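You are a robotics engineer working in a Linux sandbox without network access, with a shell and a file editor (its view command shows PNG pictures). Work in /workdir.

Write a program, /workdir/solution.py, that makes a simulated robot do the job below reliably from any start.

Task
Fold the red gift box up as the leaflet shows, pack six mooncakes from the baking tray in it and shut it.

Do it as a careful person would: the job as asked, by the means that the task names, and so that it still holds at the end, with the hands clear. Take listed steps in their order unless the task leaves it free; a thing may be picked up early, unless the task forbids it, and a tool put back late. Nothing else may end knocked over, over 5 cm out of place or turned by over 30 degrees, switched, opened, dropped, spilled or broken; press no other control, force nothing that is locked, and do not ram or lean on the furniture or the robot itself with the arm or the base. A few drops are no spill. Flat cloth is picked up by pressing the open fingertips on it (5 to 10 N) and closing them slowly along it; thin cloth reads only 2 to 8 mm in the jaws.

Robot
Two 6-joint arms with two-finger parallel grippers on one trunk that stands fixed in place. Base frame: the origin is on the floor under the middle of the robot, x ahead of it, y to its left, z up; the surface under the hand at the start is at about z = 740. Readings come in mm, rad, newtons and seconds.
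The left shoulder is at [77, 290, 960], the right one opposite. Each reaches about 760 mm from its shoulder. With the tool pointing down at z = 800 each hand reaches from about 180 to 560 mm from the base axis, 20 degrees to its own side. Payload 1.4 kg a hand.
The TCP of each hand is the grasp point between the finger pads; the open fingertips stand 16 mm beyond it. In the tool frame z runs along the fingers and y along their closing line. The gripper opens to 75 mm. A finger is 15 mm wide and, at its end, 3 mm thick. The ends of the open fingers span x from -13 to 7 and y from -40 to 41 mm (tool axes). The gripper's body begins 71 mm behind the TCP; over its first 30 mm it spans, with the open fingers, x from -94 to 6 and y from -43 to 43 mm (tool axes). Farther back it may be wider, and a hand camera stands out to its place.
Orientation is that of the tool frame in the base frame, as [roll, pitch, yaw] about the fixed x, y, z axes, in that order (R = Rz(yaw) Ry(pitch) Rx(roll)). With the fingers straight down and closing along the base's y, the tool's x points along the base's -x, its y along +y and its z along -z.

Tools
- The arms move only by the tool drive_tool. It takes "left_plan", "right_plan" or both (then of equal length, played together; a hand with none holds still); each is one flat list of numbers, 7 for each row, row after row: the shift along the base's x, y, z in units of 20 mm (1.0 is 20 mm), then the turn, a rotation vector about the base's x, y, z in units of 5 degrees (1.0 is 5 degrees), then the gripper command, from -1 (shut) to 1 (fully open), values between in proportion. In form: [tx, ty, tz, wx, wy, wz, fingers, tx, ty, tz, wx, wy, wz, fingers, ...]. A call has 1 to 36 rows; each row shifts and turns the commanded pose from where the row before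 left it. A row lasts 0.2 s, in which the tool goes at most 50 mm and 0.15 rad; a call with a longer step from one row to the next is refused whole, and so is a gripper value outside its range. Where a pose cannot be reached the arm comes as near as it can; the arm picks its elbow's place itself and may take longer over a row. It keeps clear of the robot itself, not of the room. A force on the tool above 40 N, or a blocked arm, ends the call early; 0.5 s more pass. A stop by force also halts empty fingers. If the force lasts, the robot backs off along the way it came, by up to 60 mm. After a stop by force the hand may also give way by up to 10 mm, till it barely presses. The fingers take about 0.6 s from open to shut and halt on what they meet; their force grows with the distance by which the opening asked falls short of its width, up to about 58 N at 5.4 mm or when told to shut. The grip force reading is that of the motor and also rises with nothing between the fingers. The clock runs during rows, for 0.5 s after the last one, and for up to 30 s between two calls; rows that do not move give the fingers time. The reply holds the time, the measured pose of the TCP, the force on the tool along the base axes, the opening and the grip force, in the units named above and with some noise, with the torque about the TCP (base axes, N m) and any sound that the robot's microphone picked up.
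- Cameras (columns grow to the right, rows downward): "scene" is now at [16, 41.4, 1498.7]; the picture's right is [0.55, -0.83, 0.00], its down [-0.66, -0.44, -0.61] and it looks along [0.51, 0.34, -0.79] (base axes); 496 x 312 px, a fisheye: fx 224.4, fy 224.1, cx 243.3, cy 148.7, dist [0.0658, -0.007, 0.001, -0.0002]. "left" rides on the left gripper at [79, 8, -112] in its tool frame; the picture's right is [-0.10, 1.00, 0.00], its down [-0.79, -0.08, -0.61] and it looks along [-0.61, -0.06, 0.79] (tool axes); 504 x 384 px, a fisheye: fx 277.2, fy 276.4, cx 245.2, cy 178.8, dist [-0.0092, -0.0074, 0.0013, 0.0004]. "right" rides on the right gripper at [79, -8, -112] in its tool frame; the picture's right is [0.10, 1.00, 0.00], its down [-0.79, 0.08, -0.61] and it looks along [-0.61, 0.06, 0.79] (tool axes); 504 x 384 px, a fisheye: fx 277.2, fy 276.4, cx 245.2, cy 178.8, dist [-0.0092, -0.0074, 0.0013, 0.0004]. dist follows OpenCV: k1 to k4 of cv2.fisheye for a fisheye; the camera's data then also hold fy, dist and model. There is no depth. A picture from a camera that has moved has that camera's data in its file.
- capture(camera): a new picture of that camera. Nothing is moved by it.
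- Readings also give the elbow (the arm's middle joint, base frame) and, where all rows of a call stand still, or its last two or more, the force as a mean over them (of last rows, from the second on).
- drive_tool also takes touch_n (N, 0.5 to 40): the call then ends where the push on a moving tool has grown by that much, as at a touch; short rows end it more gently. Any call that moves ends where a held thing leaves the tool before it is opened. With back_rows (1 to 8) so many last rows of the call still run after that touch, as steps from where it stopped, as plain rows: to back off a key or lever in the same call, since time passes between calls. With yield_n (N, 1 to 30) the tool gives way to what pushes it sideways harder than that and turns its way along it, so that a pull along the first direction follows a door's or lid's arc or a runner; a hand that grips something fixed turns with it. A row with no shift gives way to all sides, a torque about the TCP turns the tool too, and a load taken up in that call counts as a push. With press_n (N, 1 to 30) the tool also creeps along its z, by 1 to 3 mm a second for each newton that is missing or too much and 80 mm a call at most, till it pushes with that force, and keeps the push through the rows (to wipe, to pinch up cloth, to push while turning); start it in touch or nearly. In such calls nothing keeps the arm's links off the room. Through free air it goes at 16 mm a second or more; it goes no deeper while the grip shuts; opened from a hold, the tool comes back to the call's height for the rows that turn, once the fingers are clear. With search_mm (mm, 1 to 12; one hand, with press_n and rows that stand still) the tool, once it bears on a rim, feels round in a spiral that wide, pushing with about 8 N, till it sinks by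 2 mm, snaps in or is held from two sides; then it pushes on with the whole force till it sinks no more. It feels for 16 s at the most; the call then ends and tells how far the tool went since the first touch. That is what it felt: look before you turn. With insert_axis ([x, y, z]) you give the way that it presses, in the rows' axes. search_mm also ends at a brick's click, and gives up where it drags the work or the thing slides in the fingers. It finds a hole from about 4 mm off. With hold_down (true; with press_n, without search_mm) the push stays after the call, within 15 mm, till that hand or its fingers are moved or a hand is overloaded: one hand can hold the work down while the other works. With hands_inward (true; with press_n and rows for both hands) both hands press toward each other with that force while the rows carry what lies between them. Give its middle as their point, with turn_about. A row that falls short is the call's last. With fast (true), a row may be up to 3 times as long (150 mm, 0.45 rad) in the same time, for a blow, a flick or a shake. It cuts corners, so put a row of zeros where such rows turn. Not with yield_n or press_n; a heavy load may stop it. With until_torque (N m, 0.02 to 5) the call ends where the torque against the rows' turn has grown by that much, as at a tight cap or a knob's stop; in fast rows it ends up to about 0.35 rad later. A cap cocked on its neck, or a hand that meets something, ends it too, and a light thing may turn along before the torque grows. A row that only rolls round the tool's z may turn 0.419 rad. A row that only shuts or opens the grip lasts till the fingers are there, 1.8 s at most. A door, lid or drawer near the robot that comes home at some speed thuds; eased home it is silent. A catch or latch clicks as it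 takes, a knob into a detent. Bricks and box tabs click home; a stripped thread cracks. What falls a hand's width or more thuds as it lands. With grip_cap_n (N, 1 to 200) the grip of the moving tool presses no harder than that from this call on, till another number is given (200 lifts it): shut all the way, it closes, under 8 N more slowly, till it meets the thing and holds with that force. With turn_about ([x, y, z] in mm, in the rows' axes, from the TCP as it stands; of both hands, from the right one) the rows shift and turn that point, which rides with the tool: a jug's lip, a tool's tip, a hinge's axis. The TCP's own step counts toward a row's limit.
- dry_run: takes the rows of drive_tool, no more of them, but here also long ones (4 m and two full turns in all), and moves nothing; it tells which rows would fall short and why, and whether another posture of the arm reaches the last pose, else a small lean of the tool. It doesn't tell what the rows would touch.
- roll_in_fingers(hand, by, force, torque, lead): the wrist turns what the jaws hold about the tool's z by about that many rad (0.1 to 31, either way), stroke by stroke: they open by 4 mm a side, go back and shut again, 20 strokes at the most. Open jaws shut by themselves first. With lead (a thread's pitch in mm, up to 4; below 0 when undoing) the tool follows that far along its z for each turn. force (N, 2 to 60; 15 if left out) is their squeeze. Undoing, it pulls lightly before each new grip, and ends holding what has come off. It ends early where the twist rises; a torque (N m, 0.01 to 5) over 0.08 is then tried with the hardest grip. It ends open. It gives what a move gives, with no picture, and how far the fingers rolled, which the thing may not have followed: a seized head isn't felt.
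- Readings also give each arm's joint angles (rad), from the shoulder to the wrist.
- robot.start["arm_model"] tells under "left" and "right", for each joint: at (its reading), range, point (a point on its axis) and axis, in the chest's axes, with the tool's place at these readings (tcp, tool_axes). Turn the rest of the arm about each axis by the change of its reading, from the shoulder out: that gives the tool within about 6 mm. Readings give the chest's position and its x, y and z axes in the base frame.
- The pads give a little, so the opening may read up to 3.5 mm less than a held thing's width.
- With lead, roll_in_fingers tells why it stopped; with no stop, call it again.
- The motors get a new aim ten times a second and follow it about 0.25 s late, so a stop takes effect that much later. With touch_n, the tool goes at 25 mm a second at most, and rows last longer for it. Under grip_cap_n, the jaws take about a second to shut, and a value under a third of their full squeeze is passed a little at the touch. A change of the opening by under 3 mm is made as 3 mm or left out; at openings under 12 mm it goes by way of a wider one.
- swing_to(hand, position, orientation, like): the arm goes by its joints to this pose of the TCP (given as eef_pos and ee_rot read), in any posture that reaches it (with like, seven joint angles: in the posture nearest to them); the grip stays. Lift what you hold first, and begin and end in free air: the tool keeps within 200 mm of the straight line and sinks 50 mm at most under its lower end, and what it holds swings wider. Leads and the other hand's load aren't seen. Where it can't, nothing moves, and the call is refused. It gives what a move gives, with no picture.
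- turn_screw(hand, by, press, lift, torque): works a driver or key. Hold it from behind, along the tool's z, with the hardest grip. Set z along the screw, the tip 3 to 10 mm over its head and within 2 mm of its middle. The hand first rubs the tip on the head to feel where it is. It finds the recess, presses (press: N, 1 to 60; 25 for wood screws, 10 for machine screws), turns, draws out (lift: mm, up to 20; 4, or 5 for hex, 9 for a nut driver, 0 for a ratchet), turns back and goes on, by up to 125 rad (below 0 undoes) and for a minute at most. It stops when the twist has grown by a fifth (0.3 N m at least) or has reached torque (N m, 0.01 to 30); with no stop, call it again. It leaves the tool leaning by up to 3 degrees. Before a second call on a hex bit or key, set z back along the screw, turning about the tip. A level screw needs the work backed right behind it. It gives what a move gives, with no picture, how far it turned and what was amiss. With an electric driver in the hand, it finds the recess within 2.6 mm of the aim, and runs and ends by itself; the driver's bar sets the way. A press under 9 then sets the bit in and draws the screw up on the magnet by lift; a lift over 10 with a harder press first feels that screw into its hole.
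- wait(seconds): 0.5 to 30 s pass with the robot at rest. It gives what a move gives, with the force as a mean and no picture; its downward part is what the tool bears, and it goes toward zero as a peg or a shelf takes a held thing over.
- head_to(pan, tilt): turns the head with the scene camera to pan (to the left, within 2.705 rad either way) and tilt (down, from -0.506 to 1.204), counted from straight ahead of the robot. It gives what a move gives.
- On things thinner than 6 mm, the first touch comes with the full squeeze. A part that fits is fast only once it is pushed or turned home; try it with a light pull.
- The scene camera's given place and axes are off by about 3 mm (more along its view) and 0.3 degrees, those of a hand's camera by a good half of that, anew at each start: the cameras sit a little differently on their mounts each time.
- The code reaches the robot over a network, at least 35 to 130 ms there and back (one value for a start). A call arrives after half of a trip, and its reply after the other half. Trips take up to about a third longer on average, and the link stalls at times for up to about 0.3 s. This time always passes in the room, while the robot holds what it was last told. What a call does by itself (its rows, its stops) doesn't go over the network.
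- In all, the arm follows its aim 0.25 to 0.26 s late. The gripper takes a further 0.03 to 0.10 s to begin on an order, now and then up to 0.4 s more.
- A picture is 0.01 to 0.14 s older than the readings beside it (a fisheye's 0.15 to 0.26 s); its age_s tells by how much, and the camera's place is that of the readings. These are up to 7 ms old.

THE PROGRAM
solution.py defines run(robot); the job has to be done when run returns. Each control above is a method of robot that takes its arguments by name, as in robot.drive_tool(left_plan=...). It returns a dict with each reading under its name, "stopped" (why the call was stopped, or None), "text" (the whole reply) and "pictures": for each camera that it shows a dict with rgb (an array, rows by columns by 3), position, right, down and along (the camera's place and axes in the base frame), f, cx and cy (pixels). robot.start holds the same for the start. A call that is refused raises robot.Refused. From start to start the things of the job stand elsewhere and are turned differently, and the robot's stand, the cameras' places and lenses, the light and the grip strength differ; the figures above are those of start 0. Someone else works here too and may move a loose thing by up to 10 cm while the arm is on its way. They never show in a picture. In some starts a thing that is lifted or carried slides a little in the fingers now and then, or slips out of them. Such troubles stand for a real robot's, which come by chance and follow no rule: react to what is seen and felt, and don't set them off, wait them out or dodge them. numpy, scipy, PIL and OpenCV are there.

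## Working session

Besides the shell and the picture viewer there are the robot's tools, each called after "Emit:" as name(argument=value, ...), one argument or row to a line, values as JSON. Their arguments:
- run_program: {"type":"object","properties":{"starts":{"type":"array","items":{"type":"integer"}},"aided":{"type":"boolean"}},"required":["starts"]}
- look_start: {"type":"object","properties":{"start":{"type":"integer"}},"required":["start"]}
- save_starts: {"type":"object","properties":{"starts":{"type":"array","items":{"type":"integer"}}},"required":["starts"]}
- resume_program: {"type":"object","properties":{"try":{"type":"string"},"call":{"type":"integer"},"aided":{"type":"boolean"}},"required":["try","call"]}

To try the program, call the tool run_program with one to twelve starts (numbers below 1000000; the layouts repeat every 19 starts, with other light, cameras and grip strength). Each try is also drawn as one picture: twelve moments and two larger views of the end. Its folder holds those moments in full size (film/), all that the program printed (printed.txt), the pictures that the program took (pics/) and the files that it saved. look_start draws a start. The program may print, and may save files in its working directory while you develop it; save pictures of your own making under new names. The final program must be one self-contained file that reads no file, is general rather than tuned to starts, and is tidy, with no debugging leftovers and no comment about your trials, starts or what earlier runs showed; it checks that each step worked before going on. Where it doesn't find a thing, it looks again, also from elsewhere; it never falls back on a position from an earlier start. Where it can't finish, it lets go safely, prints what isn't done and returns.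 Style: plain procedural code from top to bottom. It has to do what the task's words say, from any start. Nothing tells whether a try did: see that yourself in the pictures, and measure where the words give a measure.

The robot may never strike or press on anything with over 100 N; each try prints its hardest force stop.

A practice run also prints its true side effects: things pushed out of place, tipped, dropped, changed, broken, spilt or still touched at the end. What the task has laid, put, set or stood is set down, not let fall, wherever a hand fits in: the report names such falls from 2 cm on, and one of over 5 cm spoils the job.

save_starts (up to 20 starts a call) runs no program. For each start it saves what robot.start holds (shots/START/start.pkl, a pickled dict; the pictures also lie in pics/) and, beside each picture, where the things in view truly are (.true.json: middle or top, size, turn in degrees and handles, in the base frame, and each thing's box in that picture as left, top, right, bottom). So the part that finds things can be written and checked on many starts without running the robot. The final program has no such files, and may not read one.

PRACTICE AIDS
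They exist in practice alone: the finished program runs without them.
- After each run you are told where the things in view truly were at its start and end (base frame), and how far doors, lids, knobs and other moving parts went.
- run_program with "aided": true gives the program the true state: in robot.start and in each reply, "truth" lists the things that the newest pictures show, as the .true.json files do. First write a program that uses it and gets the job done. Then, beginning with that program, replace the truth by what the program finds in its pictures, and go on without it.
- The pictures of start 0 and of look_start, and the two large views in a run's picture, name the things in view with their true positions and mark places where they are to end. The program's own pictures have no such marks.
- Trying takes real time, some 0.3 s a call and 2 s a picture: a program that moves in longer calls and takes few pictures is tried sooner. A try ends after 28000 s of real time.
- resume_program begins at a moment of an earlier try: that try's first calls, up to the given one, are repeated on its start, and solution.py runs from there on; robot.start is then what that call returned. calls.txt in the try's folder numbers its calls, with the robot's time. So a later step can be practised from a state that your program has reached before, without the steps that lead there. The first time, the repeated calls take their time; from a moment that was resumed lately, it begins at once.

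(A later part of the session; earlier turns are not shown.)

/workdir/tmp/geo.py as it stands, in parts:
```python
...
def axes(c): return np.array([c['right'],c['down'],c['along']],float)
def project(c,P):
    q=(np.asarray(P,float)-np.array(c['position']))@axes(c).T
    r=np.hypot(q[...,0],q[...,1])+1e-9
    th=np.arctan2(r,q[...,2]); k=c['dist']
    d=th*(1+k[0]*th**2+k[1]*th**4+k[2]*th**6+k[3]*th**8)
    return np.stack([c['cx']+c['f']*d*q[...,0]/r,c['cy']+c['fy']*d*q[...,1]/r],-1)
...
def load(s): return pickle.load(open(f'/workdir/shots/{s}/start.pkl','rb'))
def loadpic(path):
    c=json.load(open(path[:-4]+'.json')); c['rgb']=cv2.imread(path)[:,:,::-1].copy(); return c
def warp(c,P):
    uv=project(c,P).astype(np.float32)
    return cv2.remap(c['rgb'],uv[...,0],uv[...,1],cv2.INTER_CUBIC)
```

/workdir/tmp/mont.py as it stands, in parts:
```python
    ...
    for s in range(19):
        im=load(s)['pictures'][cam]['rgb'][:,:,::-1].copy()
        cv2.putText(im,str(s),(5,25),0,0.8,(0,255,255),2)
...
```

```bash
cd /workdir/tmp; cat > ba.py <<'E'
from geo import *
from scipy.ndimage import map_coordinates, gaussian_filter
from scipy.optimize import least_squares
a=np.radians(5.2);U=np.array([np.cos(a),np.sin(a),0]);V=np.array([-np.sin(a),np.cos(a),0]);C=np.array([405,160,0.])
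B=np.array([U,V,[0,0,1]])
def tobox(c):
    c=dict(c);c['position']=B@(np.array(c['position'])-C)
    for k in ['right','down','along']: c[k]=B@np.array(c[k])
    return c
def moved(c,x):
    c=dict(c);R=Rot.from_rotvec(x[3:]).as_matrix();c['position']=np.array(c['position'])+x[:3]
    for k in ['right','down','along']: c[k]=R@np.array(c[k])
    return c
half=np.array([[-178,0],[-178,38],[-181,40],[-181,70],[-178,72],[-178,97],[-132,97],[-132,140],[-118,151],[113,151],[128,138],[128,103],[130,98],[140,120],[160,135],[180,139],[255,139],[268,96],[318,83],[318,0]],float)
def outline(h): return np.vstack([h,h[-2:0:-1]*[1,-1]])
def samples(poly,step=4,margin=2.5):
    out=[]
    for i in range(len(poly)):
        p,q=poly[i],poly[(i+1)%len(poly)];L=np.linalg.norm(q-p)
        if L<2*margin+1: continue
        for t in np.linspace(margin/L,1-margin/L,max(1,int(L/step))): out.append((i,t))
    return np.array(out)
def pts(poly,S):
    i=S[:,0].astype(int);p=poly[i];q=poly[(i+1)%len(poly)];d=(q-p)/np.linalg.norm(q-p,axis=1)[:,None]
    return p+(q-p)*S[:,1:2],np.stack([-d[:,1],d[:,0]],1)
def measure(c,P,N,rng,red):
    z=np.where(((c['position'][:2]-P)*N).sum(1)>0,740,743)
    P3=np.c_[P,z];uv=project(c,P3);t=project(c,P3+np.c_[N[:,1],-N[:,0],0*z])-uv
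    n=np.stack([-t[:,1],t[:,0]],1);n/=np.linalg.norm(n,axis=1)[:,None]
    n*=np.sign(((project(c,P3+np.c_[N,0*z])-uv)*n).sum(1))[:,None]
    s=np.arange(-rng-3,rng+3.01,.5);q=uv[:,None]+s[None,:,None]*n[:,None]
    v=map_coordinates(red,[q[...,1],q[...,0]],order=1,cval=np.nan)
    g=map_coordinates(c['rgb'][...,1].astype(float),[q[...,1],q[...,0]],order=1)
    d=np.nan_to_num(v[:,:-2]-v[:,2:]);d[:,:5]=0;d[:,-5:]=0
    k=d.argmax(1).clip(5,len(s)-8);r=np.arange(len(k))
    hi=v[r,k-5];lo=v[r,k+7]
    w=np.stack([v[r,k+1+j] for j in range(-6,7)],1)
    off=s[k+1]-3.25+((w-lo[:,None])/(hi-lo+1e-6)[:,None]).sum(1)*.5
    ok=(hi>60)&(lo<25)&(g[r,k+7]>1.25*g[r,k-5])&np.isfinite(off)
    return ok,uv+off[:,None]*n,n,z
def fit(c,poly):
    S=samples(poly);P,N=pts(poly,S);red=gaussian_filter(c['rgb'][...,0].astype(float)-c['rgb'][...,1],.6)
    for rng in [25,20,15,10,6,4,3,3]:
        ok,m,n,z=measure(c,P,N,rng,red);P3=np.c_[P,z][ok]
        f=lambda x:np.r_[((project(moved(c,x),P3)-m[ok])*n[ok]).sum(1),x[:3]*.02,x[3:]*2]
        r=least_squares(f,np.zeros(6),loss='cauchy',f_scale=max(.5,rng/5),x_scale=[1,1,1,.005,.005,.005]);c=moved(c,r.x)
    return c,(S[ok],m[ok],n[ok],z[ok]),np.median(abs(r.fun))
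if __name__=='__main__':
    names=['000_left','003_left','006_left','008_left','010_left','012_left','015_left','017_left','022_left','024_left','026_left']
    cs=[]
    u,v=np.meshgrid(np.arange(340,-210,-1.),np.arange(180,-180,-1.),indexing='ij');P=np.stack([u,v,0*u+743],-1)
    ims=[]
    for n in names:
        c0=tobox(loadpic(f'../runs/004_start0/pics/{n}.png'));c,ob,e=fit(c0,outline(half));cs.append(c)
        print(n,len(ob[0]),round(e,2),(c['position']-c0['position']).round(1),Rot.from_matrix(axes(c).T@axes(c0)).as_rotvec(degrees=True).round(1))
        im=warp(c,P)[:,:,::-1].copy();o=outline(half)
        cv2.polylines(im,[np.stack([180-o[:,1],340-o[:,0]],1).astype(np.int32)],True,(0,255,0),1);ims.append(im)
    pickle.dump(cs,open('cs.pkl','wb'))
    cv2.imwrite('a.png',np.vstack([np.hstack(ims[:5]),np.hstack(ims[5:10])]))
E
python3 ba.py
```

```text
000_left 252 0.33 [-10.8   3.2  -3.9] [-1.1 -3.4 -2.3]
003_left 159 0.35 [-4.3 -0.1  0.7] [-0.3 -2.3 -2.5]
006_left 174 0.28 [-7.7  7.2 -3.1] [-1.4 -3.3 -2.5]
008_left 181 0.33 [-16.4   4.7  -3.7] [-0.8 -4.4 -2.2]
010_left 170 0.38 [-9.6 -3.1 10.8] [-1.1 -8.8 -2.1]
012_left 162 0.58 [-12.9  -3.8   3.7] [ 0.  -6.4 -1.9]
015_left 101 0.17 [-17.2  12.3 -14.3] [-1.8 -1.8 -2. ]
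017_left 109 0.23 [ -3.1  18.4 -11. ] [-3.2 -2.9 -2. ]
022_left 227 0.28 [-8.4  7.1 -5. ] [-2.7 -3.2 -2.2]
024_left 214 0.33 [-9.1  4.8 -5.4] [-2.1 -3.4 -2.5]
026_left 168 0.29 [-7.9  1.1  1.2] [-3.1 -6.  -2.5]
```

View /workdir/tmp/a.png

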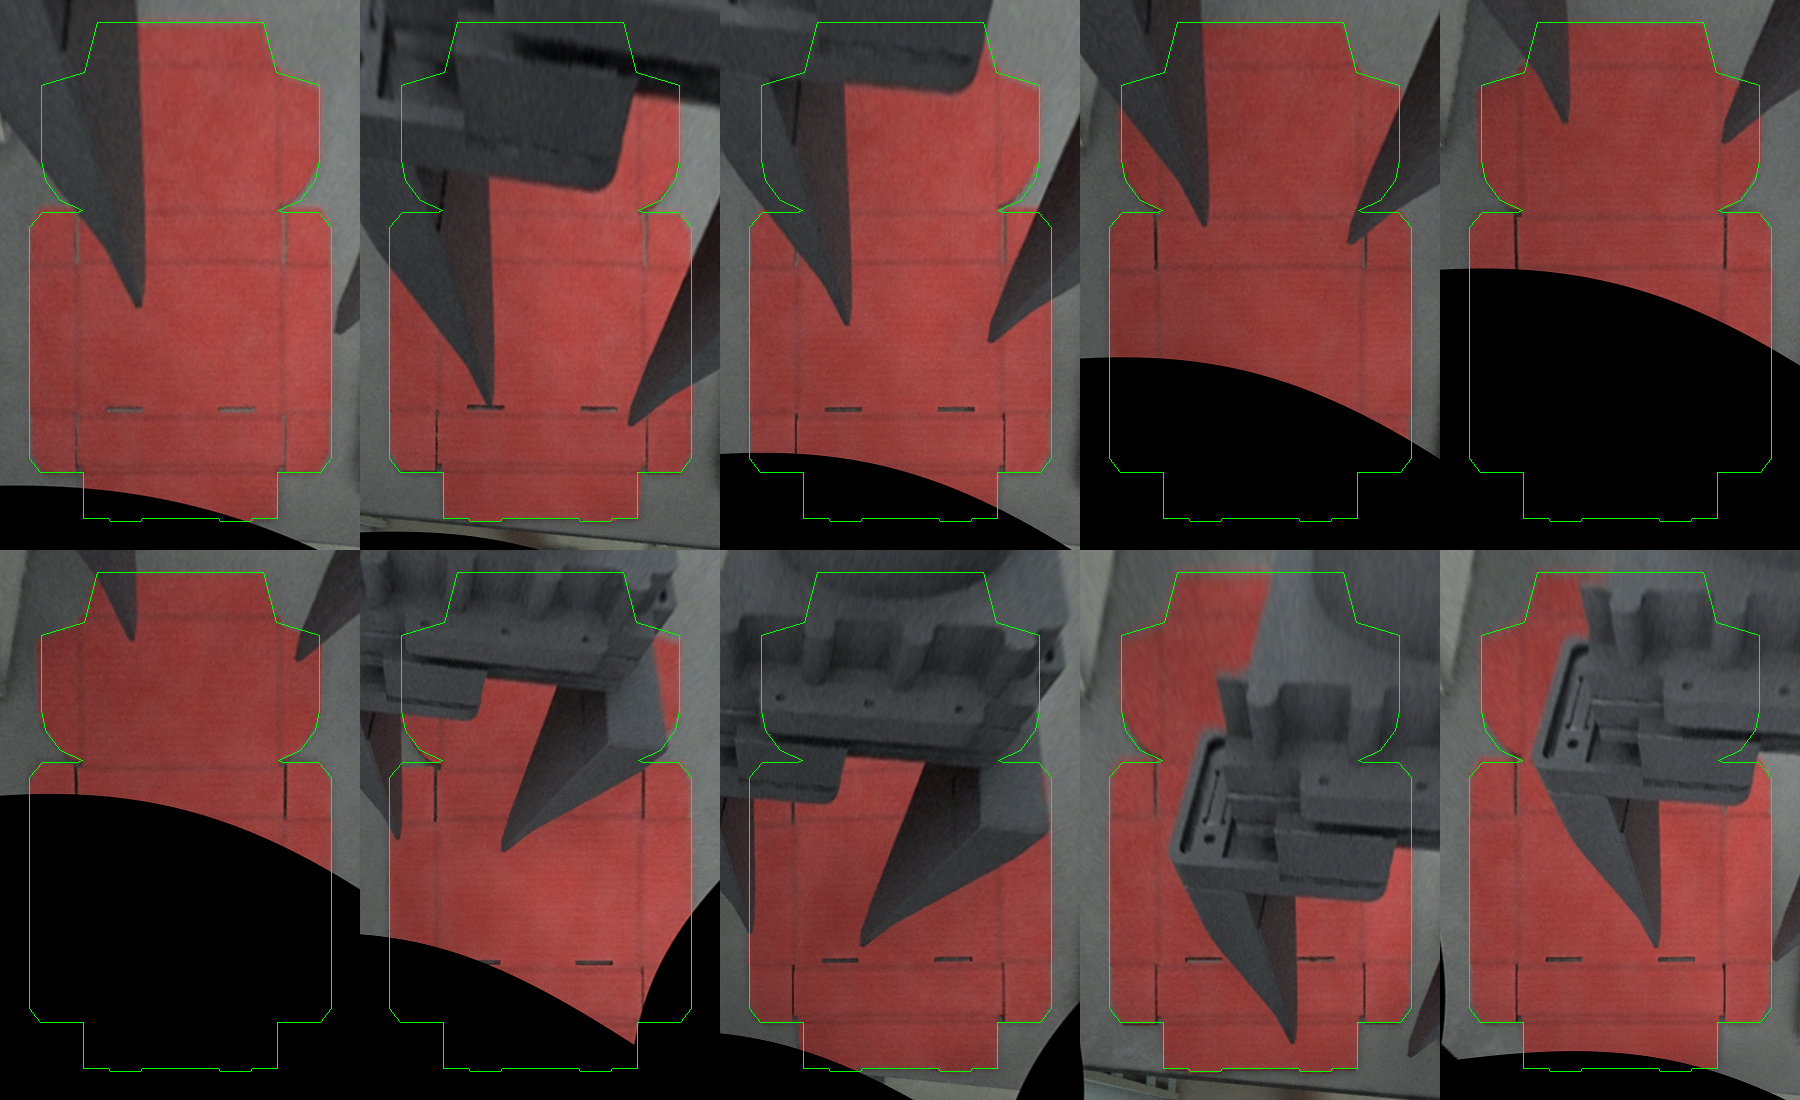

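```bash
cd /workdir/tmp; cat > ba2.py <<'E'
import ba
from ba import *
cs=pickle.load(open('cs.pkl','rb'))
for s in range(1,19):
    b=[t for c in ['scene','left','right'] for t in json.load(open(f'/workdir/shots/{s}/pics/000_{c}.true.json'))['things'] if t['name']=='red gift box'][0]
    a=np.radians(b['yaw']+90);ba.B=np.array([[np.cos(a),np.sin(a),0],[-np.sin(a),np.cos(a),0],[0,0,1]]);ba.C=np.array(b['centre'][:2]+[0])
    c0=tobox(load(s)['pictures']['left'])
    c,ob,e=fit(c0,outline(half));print(s,len(ob[0]),round(e,2),(c['position']-c0['position']).round(1),Rot.from_matrix(axes(c).T@axes(c0)).as_rotvec(degrees=True).round(1))
    if e<.5 and len(ob[0])>150: cs.append(c)
h=np.array([[-178,0],[-178,38],[-181,40],[-181,70],[-178,72],[-178,97],[-132,97],[-132,140],[-118,151],[113,151],[128,138],[128,103],[130,98],[134,108],[145,123],[160,133],[180,139],[255,139],[268,98],[274,96],[318,83],[318,0]],float)
for it in range(3):
    obs=[]
    for i,c in enumerate(cs): cs[i],ob,e=fit(c,outline(h));obs.append(ob)
    def f(x):
        hh=h+x[:h.size].reshape(-1,2);poly=outline(hh);r=[]
        for i,(S,m,n,z) in enumerate(obs):
            P,N=pts(poly,S);r.append(((project(moved(cs[i],x[h.size+6*i:][:6]*[1,1,1,.005,.005,.005]),np.c_[P,z])-m)*n).sum(1))
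        r.append(x[:h.size]*.1);r.append(10*np.array([hh[0,1],hh[-1,1],hh[8,1]-151.1,hh[6,0]+131.9,hh[10,0]-127.7,hh[2,0]+180.8]))
        return np.concatenate(r)
    r=least_squares(f,np.zeros(h.size+6*len(cs)),loss='soft_l1',f_scale=.5,max_nfev=8);h=h+r.x[:h.size].reshape(-1,2);print(np.median(abs(r.fun)))
print(h.round(1).tolist())
u,v=np.meshgrid(np.arange(340,-200,-1/3),np.arange(170,-170,-1/3),indexing='ij');P=np.stack([u,v,0*u+743],-1)
acc=0;W=0
for c in cs:
    c,ob,e=fit(c,outline(h));im=warp(c,P).astype(np.float32)
    red=im[...,0]-im[...,1]>40;ref=np.median(im[red],0)
    dark=((im[...,0]-im[...,1]<40)&(im[...,1]<1.3*ref[1])).astype(np.uint8)
    dark=cv2.dilate(cv2.morphologyEx(dark,cv2.MORPH_OPEN,np.ones((21,21))),np.ones((15,15)))
    w=(1-dark)*(200/np.linalg.norm(P-c['position'],axis=2))**6
    acc=acc+im/ref.mean()*100*w[...,None];W=W+w
im=np.clip(acc/(W[...,None]+1e-9),0,255).astype(np.uint8)[:,:,::-1].copy()
cv2.imwrite('ortho.png',im)
for uu in range(-200,340,20): cv2.putText(im,str(uu),(0,int((340-uu)*3)),0,.4,(0,255,255));cv2.line(im,(30,int((340-uu)*3)),(50,int((340-uu)*3)),(0,255,255))
for vv in range(-160,170,20): cv2.putText(im,str(vv),(int((170-vv)*3),12),0,.4,(0,255,255));cv2.line(im,(int((170-vv)*3),15),(int((170-vv)*3),30),(0,255,255))
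cv2.imwrite('a.png',im)
g=cv2.imread('ortho.png').astype(float)[...,2]
def mins(prof,x):
    p=gaussian_filter(prof,2)-gaussian_filter(prof,12)
    return [round(x[i],1) for i in range(1,len(p)-1) if p[i]<p[i-1] and p[i]<p[i+1] and p[i]<-3]
print('u creases centre',mins(g[:,450:570].mean(1),u[:,0]),'slots',mins(g[:,310:370].mean(1),u[:,0]),'side',mins(g[:,90:170].mean(1),u[:,0]))
print('v base',mins(g[900:1100].mean(0),v[0]),'lid',mins(g[300:450].mean(0),v[0]),'front',mins(g[1280:1380].mean(0),v[0]),'back',mins(g[660:760].mean(0),v[0]))
E
python3 ba2.py
```

```text
1 233 0.43 [-15.2   1.1   1. ] [ 0.9 -2.4  1.4]
2 213 0.26 [9.4 6.5 4.8] [ 2.4  0.3 -3.9]
3 245 0.4 [-12.    9.7   1.7] [-1.4 -1.4 -3.5]
4 219 0.27 [2.3 3.5 0.7] [ 2.4  1.3 -0. ]
5 272 0.27 [-13.6  -0.8  -5.7] [-3.2 -2.7  1.4]
6 241 0.25 [-3.2 10.2  0.4] [ 0.7  0.7 -3.8]
7 200 0.41 [-17.5 -14.5   8.1] [ 3.7 -3.3  4.3]
8 248 0.4 [-3.9 -2.1  1.5] [ 0.7 -0.2  1.1]
9 183 0.3 [-14.4   4.5  -9.6] [-1.7 -5.3  1.2]
10 229 0.51 [-12.4  -1.   -1.3] [ 0.  -2.2 -1.2]
11 86 0.13 [  16.1   -1.8 -115.3] [-1.4 -5.9  2.1]
12 241 0.38 [-1.  -5.9  2.2] [ 3.2 -1.   0.2]
13 209 0.37 [-11.6  -5.6  -9.3] [ 1.5 -2.3 -4.3]
14 210 0.16 [-3.8  1.1  1.5] [-0.2 -0.2  1.2]
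15 219 0.39 [-11.7 -11.8  -5.9] [ 2.8 -2.   4.6]
16 231 0.57 [-17.6  -9.4  -0.3] [ 2.4 -3.3  2.7]
17 283 0.32 [-6.2 -6.3  4.8] [2.3 0.  3.3]
18 243 0.45 [-13.4  -3.7  -3.3] [ 1.9 -3.4 -1. ]
0.19295431740866548
0.13925404221002508
0.1257466392697237
[[-178.0, 0.0], [-178.1, 38.0], [-180.8, 38.8], [-181.1, 70.1], [-178.3, 72.1], [-177.9, 95.1], [-131.9, 97.8], [-132.0, 137.7], [-108.8, 148.7], [104.6, 148.6], [127.6, 137.6], [127.8, 102.6], [131.3, 96.8], [136.6, 109.3], [144.6, 118.7], [159.1, 128.7], [175.4, 136.8], [243.3, 136.8], [258.1, 99.6], [269.6, 90.6], [306.1, 79.8], [306.2, -0.0]]
u creases centre [np.float64(310.7), np.float64(265.3), np.float64(123.0), np.float64(74.7), np.float64(-77.0), np.float64(-124.7), np.float64(-132.3), np.float64(-180.0), np.float64(-192.7)] slots [np.float64(310.7), np.float64(265.7), np.float64(213.0), np.float64(122.7), np.float64(74.3), np.float64(-69.7), np.float64(-125.0), np.float64(-132.3), np.float64(-184.3)] side [np.float64(130.0), np.float64(70.7), np.float64(-73.3), np.float64(-134.0)]
v base [np.float64(150.7), np.float64(100.7), np.float64(-99.7), np.float64(-151.3)] lid [np.float64(140.3), np.float64(96.0), np.float64(-96.3), np.float64(-140.0)] front [np.float64(149.0), np.float64(103.0), np.float64(-103.0), np.float64(-149.3)] back [np.float64(149.7), np.float64(102.3), np.float64(-102.3), np.float64(-149.7)]
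```

View /workdir/tmp/a.png

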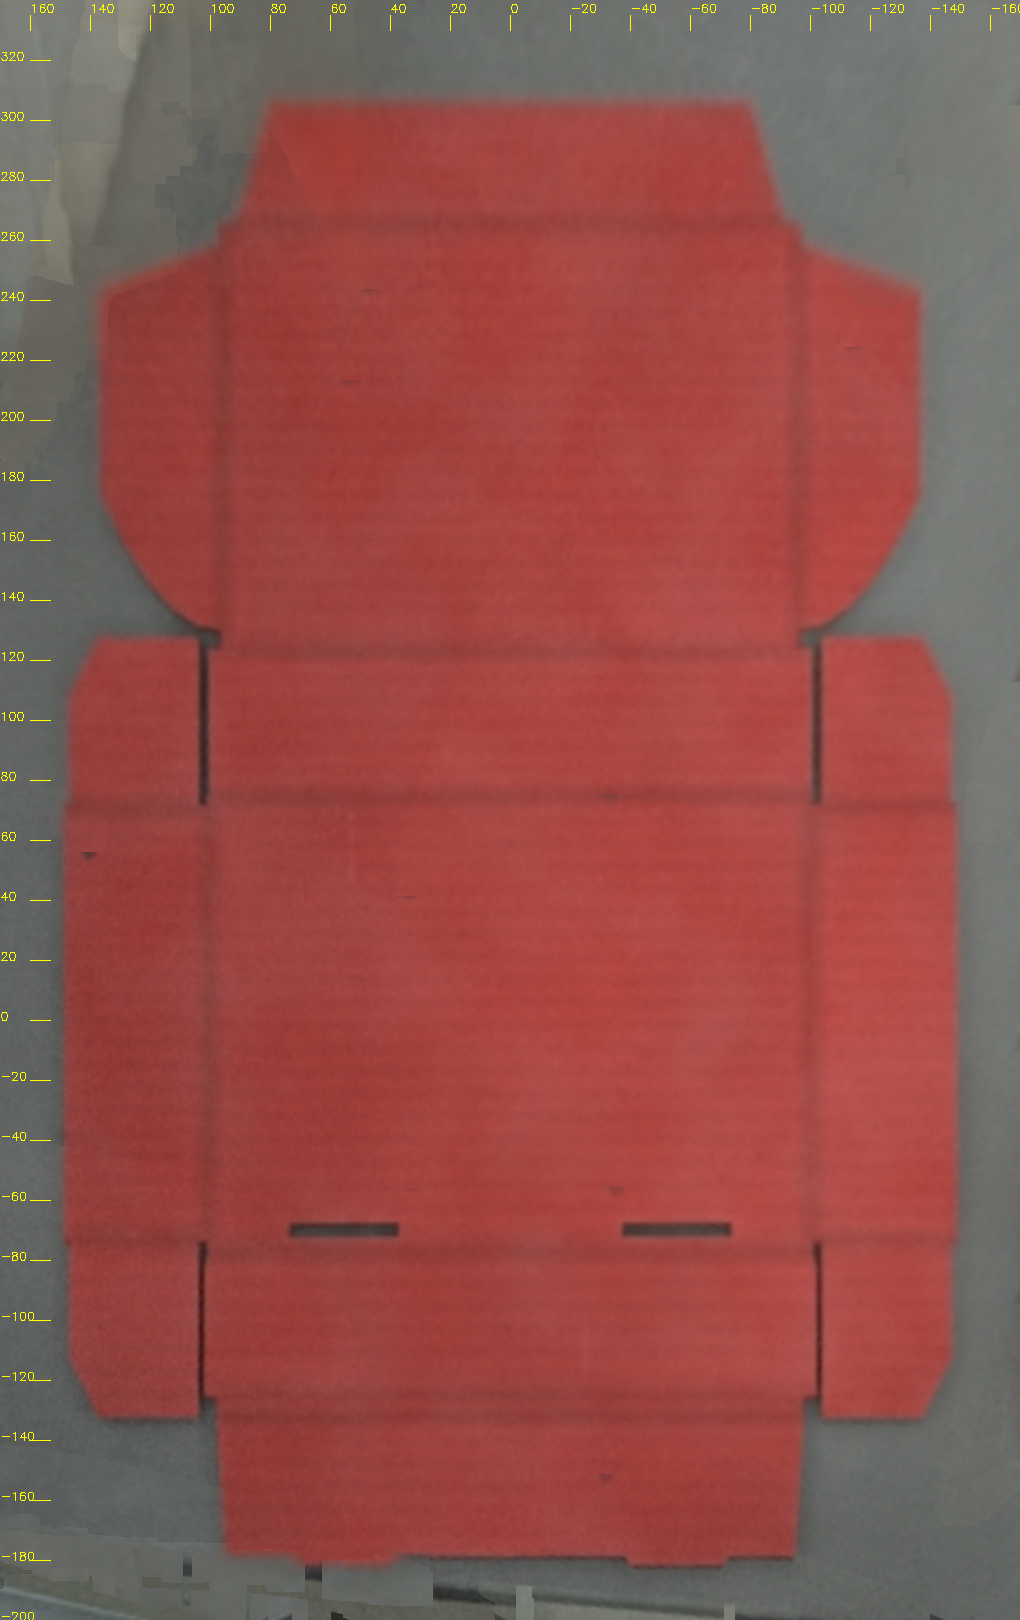

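```bash
cd /workdir; cat > tmp/mini.py <<'E'
import numpy as np, pickle
from scipy.spatial.transform import Rotation as Rot
np.set_printoptions(precision=1,suppress=True,linewidth=200)
D=Rot.from_euler('xyz',[np.pi,0,np.pi])
def E(s,*a): return Rot.from_euler(s,a if len(a)>1 else a[0],degrees=True)
class Rig:
    def __init__(s,robot):
        s.robot=robot;s.r=robot.start;s.cmd={h:s.pose(h) for h in ['left','right']}
    def pose(s,h): return np.array(s.r[h+'_eef_pos']),Rot.from_euler('xyz',s.r[h+'_ee_rot'])
    def go(s,h,p,R,g,v=25,still=2,**kw):
        p=np.array(p,float)
        p0,R0=s.cmd[h]; d=p-p0; w=(R*R0.inv()).as_rotvec()
        n=int(max(np.linalg.norm(d)/v,np.linalg.norm(w)/0.1,0))+1
        row=[*(d/20/n),*(np.degrees(w)/5/n),g]
        r=s.r=s.robot.drive_tool(**{h+'_plan':[float(x) for x in row*n+[0,0,0,0,0,0,g]*still]},**kw)
        s.cmd[h]=(p,R)
        print(h[0],p,'e',np.array(r[h+'_eef_pos'])-p,np.degrees((s.pose(h)[1]*R.inv()).as_rotvec()),'F',r[h+'_contact_force'],r[h+'_finger_gap'],r['stopped'] or '')
E
cat tmp/mini.py > solution.py; cat >> solution.py <<'E'
def run(robot):
    g=Rig(robot)
    g.go('left',[400,130,950],D,1)
    g.go('right',[400,-120,990],E('z',90)*E('y',-50)*D,1)
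    robot.capture(camera='right')
    g.go('right',[400,-10,1010],E('z',90)*E('y',-50)*D,1)
    robot.capture(camera='right')
    g.go('left',[400,100,900],D,-1,still=4)
    robot.capture(camera='right');robot.capture(camera='left')
    g.go('left',[400,100,900],E('z',-90)*D,-1,still=4)
    robot.capture(camera='right');robot.capture(camera='left')
    g.go('left',[400,100,900],E('z',-90)*D,0,still=4)
    robot.capture(camera='right');robot.capture(camera='left')
    g.go('left',[400,100,900],E('z',-90)*D,1,still=4)
    robot.capture(camera='right');robot.capture(camera='left')
    robot.capture(camera='scene')
E
```

```text
(no output)
```

Emit:
run_program(
  starts=[0],
)

```text
start 0: the program ran to its end; ended at 18 s after 18 calls; force stops 0; side effects: none; picture: runs/005_start0/film.png
truly, at the start (base frame, mm): red gift box middle [405.0, 160.0, 741.0], turned -85.0 degrees; mooncake middle [405.0, -167.0, 756.0], turned 140.0 degrees; red gift box inside top [407.0, 160.0, 743.0], turned -85.0 degrees; mooncake middle [325.0, -166.0, 756.0], turned 106.0 degrees; mooncake middle [327.0, -86.0, 756.0], turned 89.0 degrees; mooncake middle [407.0, -87.0, 756.0], turned 123.0 degrees; mooncake middle [485.0, -169.0, 756.0], turned 174.0 degrees; mooncake middle [487.0, -89.0, 756.0], turned 157.0 degrees; red gift box front wall middle [304.0, 150.0, 741.0], turned to -0.0 degrees (shut 90.0, open 0.0); red gift box wall top middle [277.0, 148.0, 741.0], turned to -0.0 degrees (shut 90.0, open 0.0); red gift box inner wall middle [249.0, 145.0, 741.0], turned to -0.0 degrees (shut 90.0, open 0.0); baking tray middle [406.0, -127.0, 746.0], turned -91.0 degrees; red gift box right front ear middle [315.0, 25.0, 741.0], turned to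 -0.0 degrees (shut 90.0, open 0.0); red gift box right side middle [417.0, 34.0, 741.0], turned to 0.0 degrees (shut 90.0, open 0.0); red gift box left front ear middle [291.0, 276.0, 741.0], turned to -0.0 degrees (shut 90.0, open 0.0); red gift box left side middle [393.0, 286.0, 741.0], turned to 0.0 degrees (shut 90.0, open 0.0)
truly, at the end (base frame, mm): red gift box middle [405.0, 160.0, 741.0], turned -85.0 degrees; mooncake middle [405.0, -167.0, 756.0], turned 140.0 degrees; red gift box inside top [407.0, 160.0, 743.0], turned -85.0 degrees; mooncake middle [325.0, -166.0, 756.0], turned 106.0 degrees; mooncake middle [327.0, -86.0, 756.0], turned 89.0 degrees; mooncake middle [407.0, -87.0, 756.0], turned 123.0 degrees; mooncake middle [485.0, -169.0, 756.0], turned 174.0 degrees; mooncake middle [487.0, -89.0, 756.0], turned 157.0 degrees; red gift box right side middle [417.0, 34.0, 741.0], turned to 0.0 degrees (shut 90.0, open 0.0); red gift box front wall middle [304.0, 150.0, 741.0], turned to -0.0 degrees (shut 90.0, open 0.0); red gift box right front ear middle [315.0, 25.0, 741.0], turned to -0.0 degrees (shut 90.0, open 0.0); red gift box right back ear middle [517.0, 44.0, 741.0], turned to 0.0 degrees (shut 90.0, open 0.0); red gift box back wall middle [506.0, 169.0, 741.0], turned to -0.0 degrees (shut 90.0, open 0.0); red gift box wall top middle [277.0, 148.0, 741.0], turned to -0.0 degrees (shut 90.0, open 0.0); red gift box inner wall middle [249.0, 145.0, 741.0], turned to -0.0 degrees (shut 90.0, open 0.0); red gift box left side middle [393.0, 286.0, 741.0], turned to 0.0 degrees (shut 90.0, open 0.0)
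truly, parts that move: red gift box front wall turns from 90 (shut) to 0 (open) degrees: -0 at the start, -0 to -0 on the way, -0 at the end; red gift box wall top turns from 90 (shut) to 0 (open) degrees: -0 at the start, -0 to -0 on the way, -0 at the end; red gift box inner wall turns from 90 (shut) to 0 (open) degrees: -0 at the start, -0 to -0 on the way, -0 at the end; red gift box right front ear turns from 90 (shut) to 0 (open) degrees: -0 at the start, -0 to -0 on the way, -0 at the end; red gift box right side turns from 90 (shut) to 0 (open) degrees: 0 at the start, 0 to 0 on the way, 0 at the end; red gift box left front ear turns from 90 (shut) to 0 (open) degrees: -0 at the start, -0 to -0 on the way, -0 at the end; red gift box left side turns from 90 (shut) to 0 (open) degrees: 0 at the start, 0 to 0 on the way, 0 at the end; red gift box back wall turns from 90 (shut) to 0 (open) degrees: -0 at the start, -0 to -0 on the way, -0 at the end
l [400. 130. 950.] e [-1.2  1.1  0.6] [ 0.1 -0.8  0.2] F [-3.7, 0.8, -1.2] 75.0 
r [ 400. -120.  990.] e [-2.  -1.2 -0.1] [-0.3 -0.2 -0.3] F [-1.9, 0.2, -1.6] 75.0 
r [ 400.  -10. 1010.] e [-5.  -4.5  0.8] [0.2 0.4 0.1] F [-2.0, -1.5, -0.3] 75.0 
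l [400. 100. 900.] e [1.5 3.3 6.2] [ 0.1 -0.6  0.1] F [0.2, -0.4, 1.4] 0.0 
l [400. 100. 900.] e [ 0.8  2.8 -3.1] [ 0.8  0.1 30.1] F [-1.9, 0.7, -1.4] 0.0 
l [400. 100. 900.] e [ 0.4  1.9 -3. ] [ 0.8  0.1 30. ] F [1.7, 0.4, -0.2] 38.0 
l [400. 100. 900.] e [ 0.4  1.8 -2.9] [ 0.8  0.1 30. ] F [0.0, -0.3, -1.7] 75.0
```

```bash
cd /workdir/tmp; python3 - <<'E'
from geo import *
import glob
fs=sorted(glob.glob('../runs/005_start0/pics/*right.png'))[1:];fl=sorted(glob.glob('../runs/005_start0/pics/*left.png'))[1:]
print(fs,fl)
def L(f): return cv2.resize((255*(cv2.rotate(cv2.imread(f),cv2.ROTATE_180)/255)**.7).astype(np.uint8),None,fx=1.3,fy=1.3,interpolation=cv2.INTER_CUBIC)
cv2.imwrite('a.png',np.vstack([np.hstack([L(fs[i]) for i in [1,2,3]]),np.hstack([L(fs[5]),L(fl[0]),L(fl[2])])]))
E
```

```text
['../runs/005_start0/pics/004_right.png', '../runs/005_start0/pics/006_right.png', '../runs/005_start0/pics/008_right.png', '../runs/005_start0/pics/012_right.png', '../runs/005_start0/pics/015_right.png', '../runs/005_start0/pics/018_right.png'] ['../runs/005_start0/pics/009_left.png', '../runs/005_start0/pics/013_left.png', '../runs/005_start0/pics/016_left.png', '../runs/005_start0/pics/019_left.png']
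```

View /workdir/tmp/a.png

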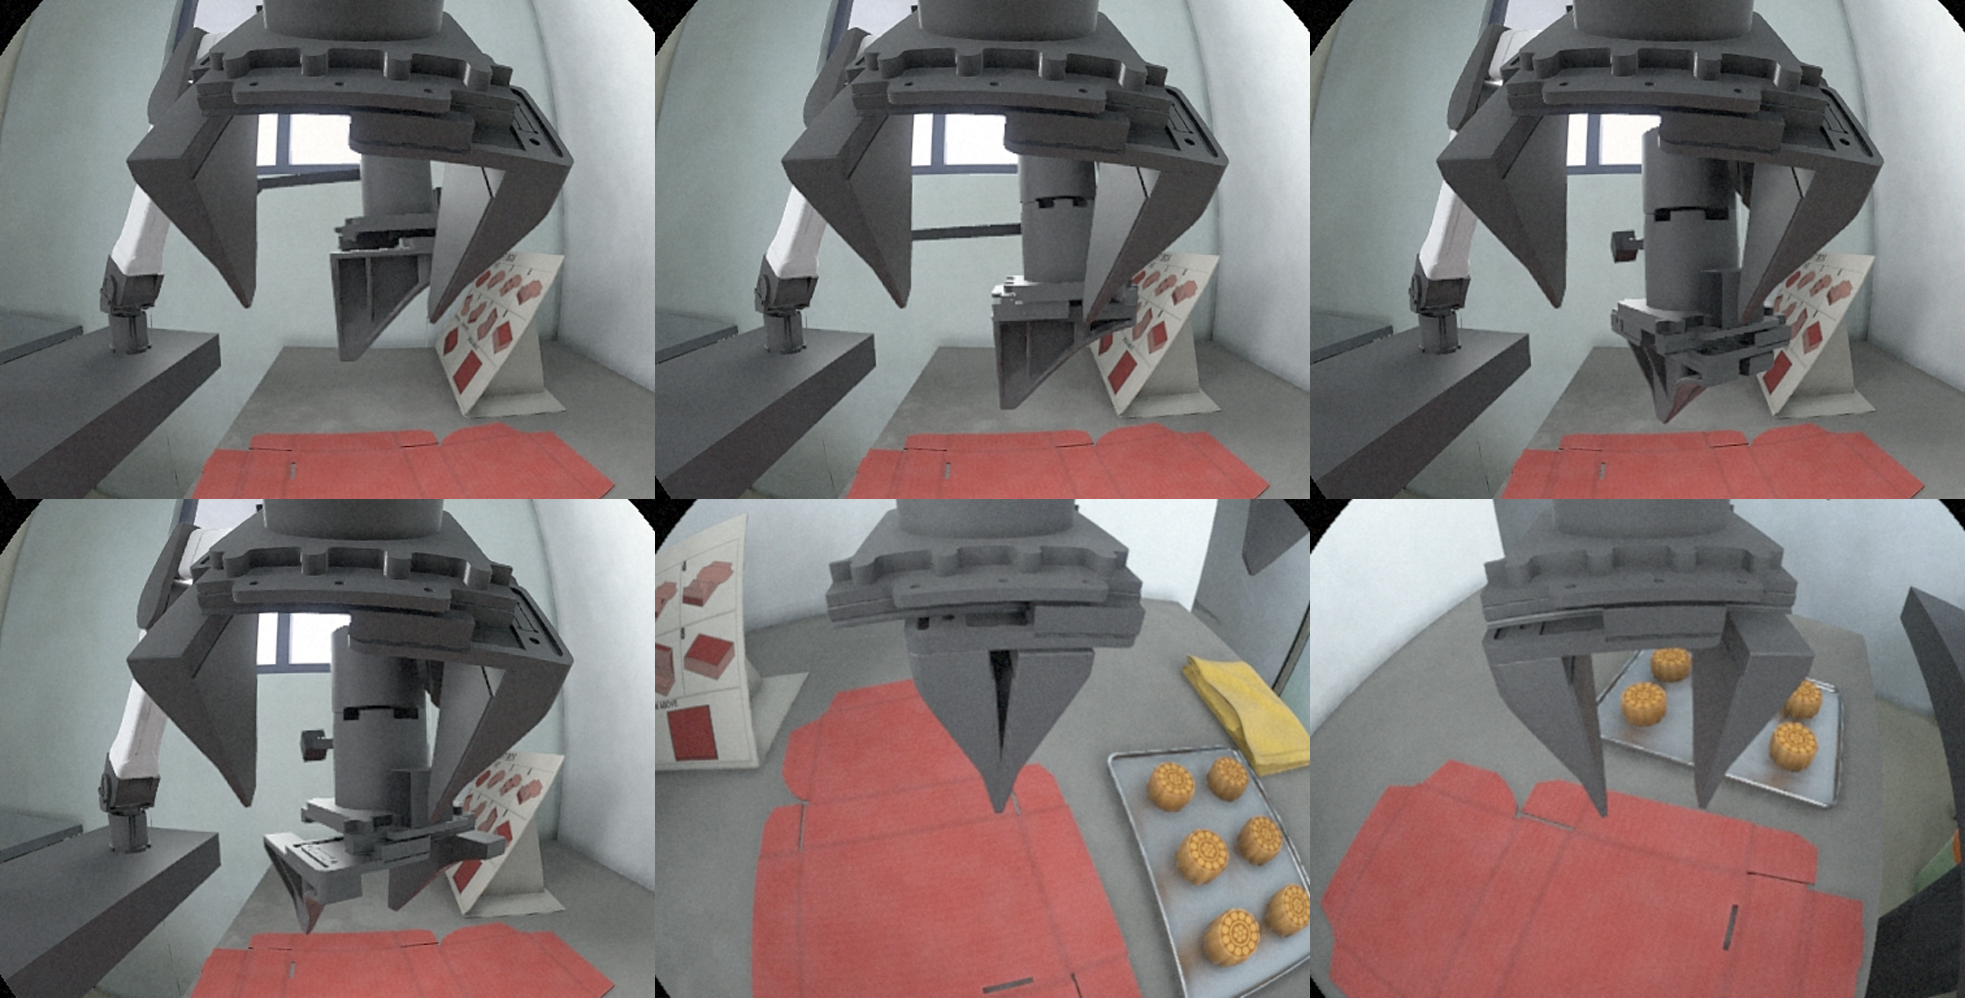

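```bash
cd /workdir/tmp; python3 - <<'E'
from geo import *
def tool(c):
    c=dict(c);c['position']=[79,8,-112];c['right']=[-.0998,.995,0];c['down']=[-.787,-.079,-.612];c['along']=[-.609,-.061,.791];return c
d=load(0);c=d['pictures']['left'];R=Rot.from_euler('xyz',d['left_ee_rot']).as_matrix()
print((np.array(c['position'])-d['left_eef_pos'])@R,axes(c)@R)
c=d['pictures']['right'];R=Rot.from_euler('xyz',d['right_ee_rot']).as_matrix()
print((np.array(c['position'])-d['right_eef_pos'])@R,axes(c)@R)
ims=[]
# planes x=const seen from own camera
for f in ['009_left','019_left']:
    c=tool(loadpic(f'../runs/005_start0/pics/{f}.png'))
    z,y=np.meshgrid(np.arange(-90,30,.2),np.arange(80,-80,-.2),indexing='ij')
    im=(255*(warp(c,np.stack([0*z+6,y,z],-1))[:,:,::-1]/255)**.7).astype(np.uint8).copy()
    for zz in range(-90,30,10): cv2.putText(im,str(zz),(0,(zz+90)*5),0,.4,(0,255,255));cv2.line(im,(25,(zz+90)*5),(800,(zz+90)*5),(0,160,160))
    for yy in range(-70,80,10): cv2.putText(im,str(yy),((80-yy)*5,595),0,.4,(0,255,255));cv2.line(im,((80-yy)*5,0),((80-yy)*5,580),(0,160,160))
    ims.append(im)
c=loadpic('../runs/005_start0/pics/008_right.png')
z,x=np.meshgrid(np.arange(1080,870,-1/3),np.arange(290,556.6,1/3),indexing='ij')
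im=(255*(warp(c,np.stack([x,0*x+100,z],-1))[:,:,::-1]/255)**.7).astype(np.uint8).copy()
for zz in range(880,1080,20): cv2.putText(im,str(zz),(0,(1080-zz)*3),0,.4,(0,255,255));cv2.line(im,(25,(1080-zz)*3),(800,(1080-zz)*3),(0,160,160))
for xx in range(300,550,20): cv2.putText(im,str(xx),((xx-290)*3,10),0,.4,(0,255,255));cv2.line(im,((xx-290)*3,12),((xx-290)*3,630),(0,160,160))
im=np.hstack([im,im*0])[:,:1600]
cv2.imwrite('a.png',np.vstack([np.hstack(ims),im]))
E
```

```text
[  78.79187856    7.2778873  -112.31510241] [[-9.68324752e-02  9.95296536e-01 -6.83315102e-04]
 [-7.87664156e-01 -7.69456217e-02 -6.11256533e-01]
 [-6.08517474e-01 -5.87850043e-02  7.91365565e-01]]
[  79.22525073   -8.47879458 -112.84325274] [[ 0.09669601  0.99536311 -0.00124176]
 [-0.78749182  0.0757107  -0.61156489]
 [-0.60857025  0.06004001  0.79119823]]
```

View /workdir/tmp/a.png

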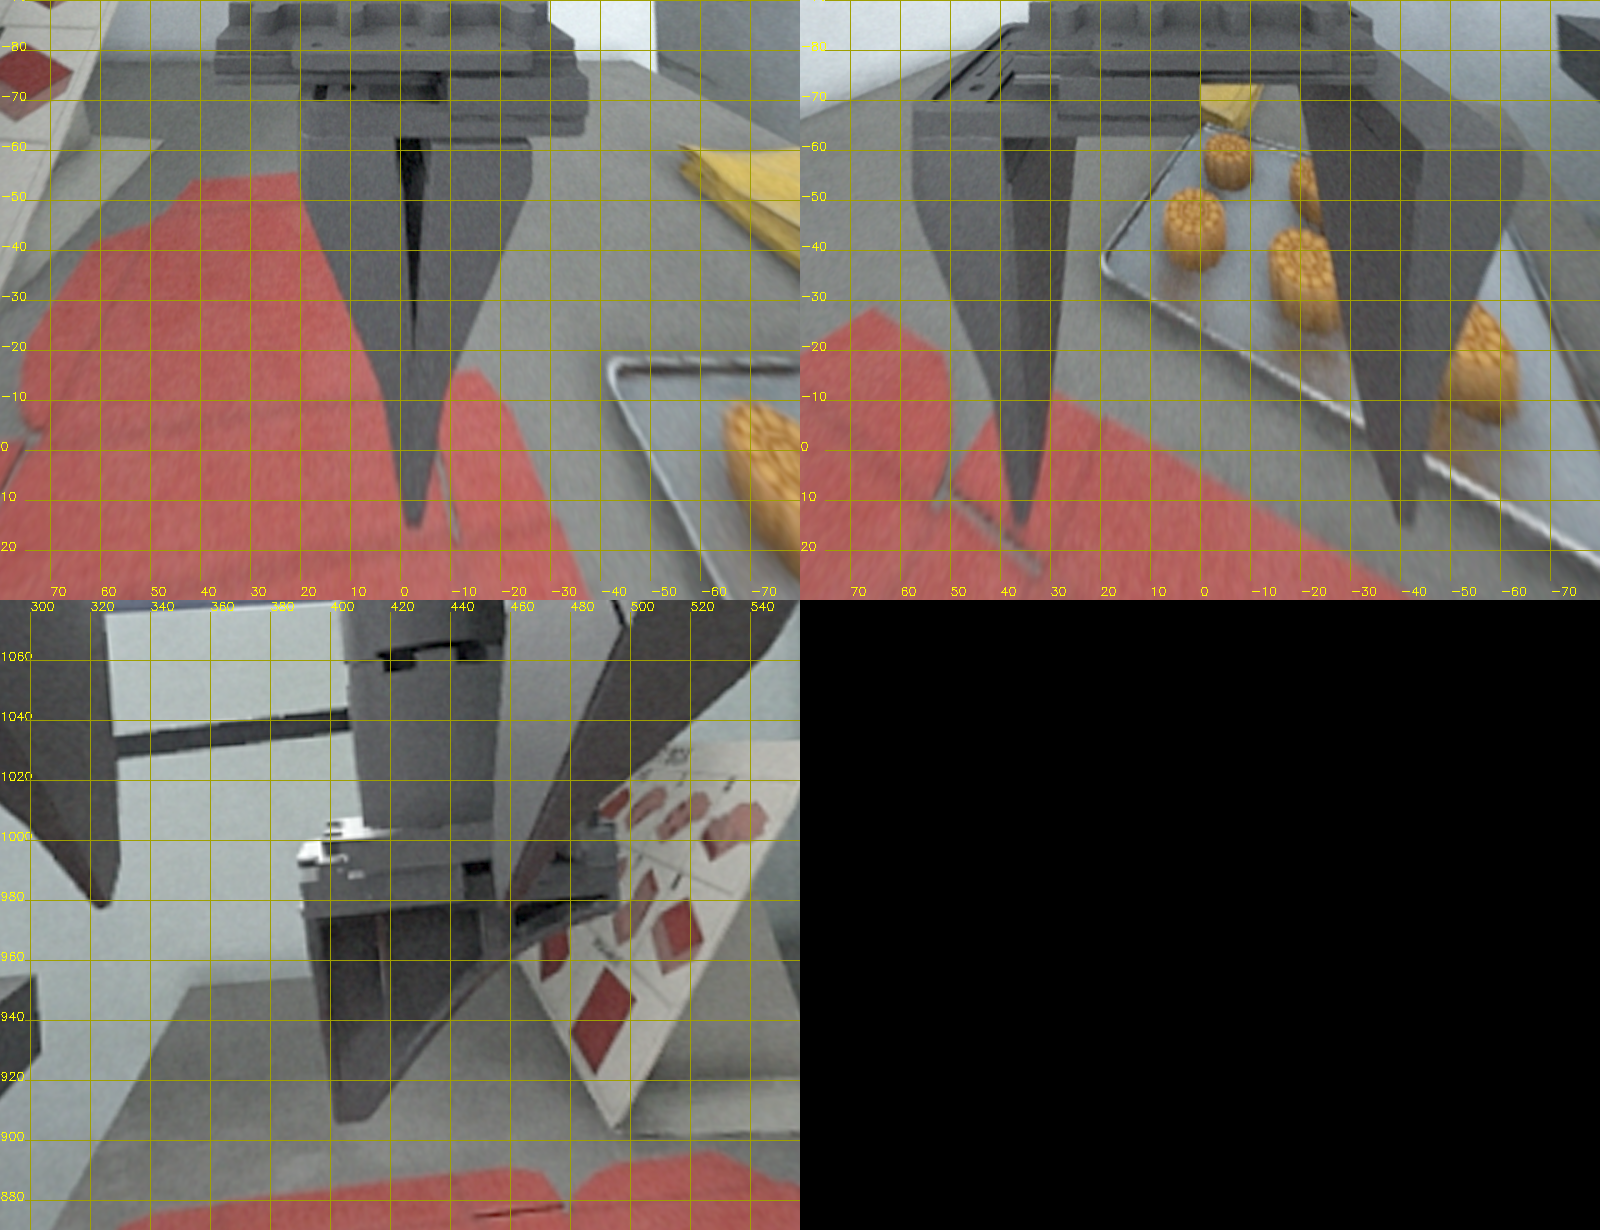

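```bash
cd /workdir; cat > tmp/kin.py <<'E'
import numpy as np
from scipy.spatial.transform import Rotation as Rot
J=[0,1,3,4,5,6]
def rot(a,t):
    K=np.array([[0,-a[2],a[1]],[a[2],0,-a[0]],[-a[1],a[0],0]]);return np.eye(3)+np.sin(t)*K+(1-np.cos(t))*K@K
class Arm:
    def __init__(s,start,h):
        m=start['arm_model'][h];c=np.array([0,0,960.])
        s.at=np.array(m['at'])[J];s.lim=np.array(m['range'])[J];s.pt=np.array(m['point'])[J]+c
        s.ax=np.array(m['axis'])[J];s.ax/=np.linalg.norm(s.ax,axis=1)[:,None]
        s.p=np.array(m['tcp'])+c;s.R=Rot.from_matrix(np.array(m['tool_axes']).T).as_matrix()
    def fk(s,q,full=False):
        R=np.eye(3);t=np.zeros(3);P=[];A=[]
        for i in range(6):
            P.append(R@s.pt[i]+t);A.append(R@s.ax[i]);r=rot(s.ax[i],q[i]-s.at[i]);t=t+R@(s.pt[i]-r@s.pt[i]);R=R@r
        if full: return R@s.p+t,R@s.R,np.array(P),np.array(A)
        return R@s.p+t,R@s.R
    def ik(s,p,R,q=None):
        q=(s.at if q is None else q).copy()
        for it in range(60):
            pp,RR,P,A=s.fk(q,True);e=np.r_[p-pp,200*Rot.from_matrix(R@RR.T).as_rotvec()]
            if np.linalg.norm(e)<.05: break
            Jm=np.vstack([np.cross(A,pp-P).T,200*A.T]);d=np.linalg.solve(Jm.T@Jm+100*np.eye(6),Jm.T@e)
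            q=np.clip(q+d*min(1,.4/abs(d).max()),s.lim[:,0]+.04,s.lim[:,1]-.04)
        return q,np.linalg.norm(e)
E
cat tmp/mini.py tmp/kin.py > solution.py; cat >> solution.py <<'E'
def run(robot):
    g=Rig(robot);rng=np.random.default_rng(1);log=[]
    box=[t for t in robot.start['truth'] if t['name']=='red gift box'][0];C=np.array(box['centre'])
    g.go('right',[280,-350,950],D,1)
    for h,base in [('left',[60,300]),('right',[60,-300])]:
        arm=Arm(robot.start,h);n=0
        while n<22:
            az=np.degrees(np.arctan2(C[1]-base[1],C[0]-base[0]))
            R=E('z',az)*E('y',rng.uniform(-50,15))*E('x',rng.uniform(-35,35))*E('z',rng.uniform(-70,70))*D
            Rm=R.as_matrix();look=Rm@np.array([-.45,0,.89])
            if look[2]>-.55: continue
            cam=C+[*rng.uniform(-50,50,2),0]-look*rng.uniform(230,330);p=cam-Rm@[79,0,-112]
            if p[2]<805 or p[0]<260: continue
            q,e=arm.ik(p,Rm)
            if e>.1: continue
            p0,R0=g.cmd[h];w=(R*R0.inv()).as_rotvec()
            if any(arm.ik(p0+(p-p0)*t,(Rot.from_rotvec(w*t)*R0).as_matrix())[1]>.1 for t in [.25,.5,.75]): continue
            if 'short' in robot.dry_run(**{h+'_plan':[*((p-p0)/20),*(np.degrees(w)/5),1]})['text']: continue
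            g.go(h,p,R,1,still=3);c=robot.capture(camera=h)['pictures'][h];n+=1
            log.append((h,{k:v for k,v in g.r.items() if k not in ('text','truth')},c,p,Rm))
        if h=='left': g.go('left',[300,300,950],D,1);g.go('left',[250,480,950],E('z',40)*D,1)
    pickle.dump((dict(robot.start),log),open('cal.pkl','wb'))
E
```

```text
(no output)
```

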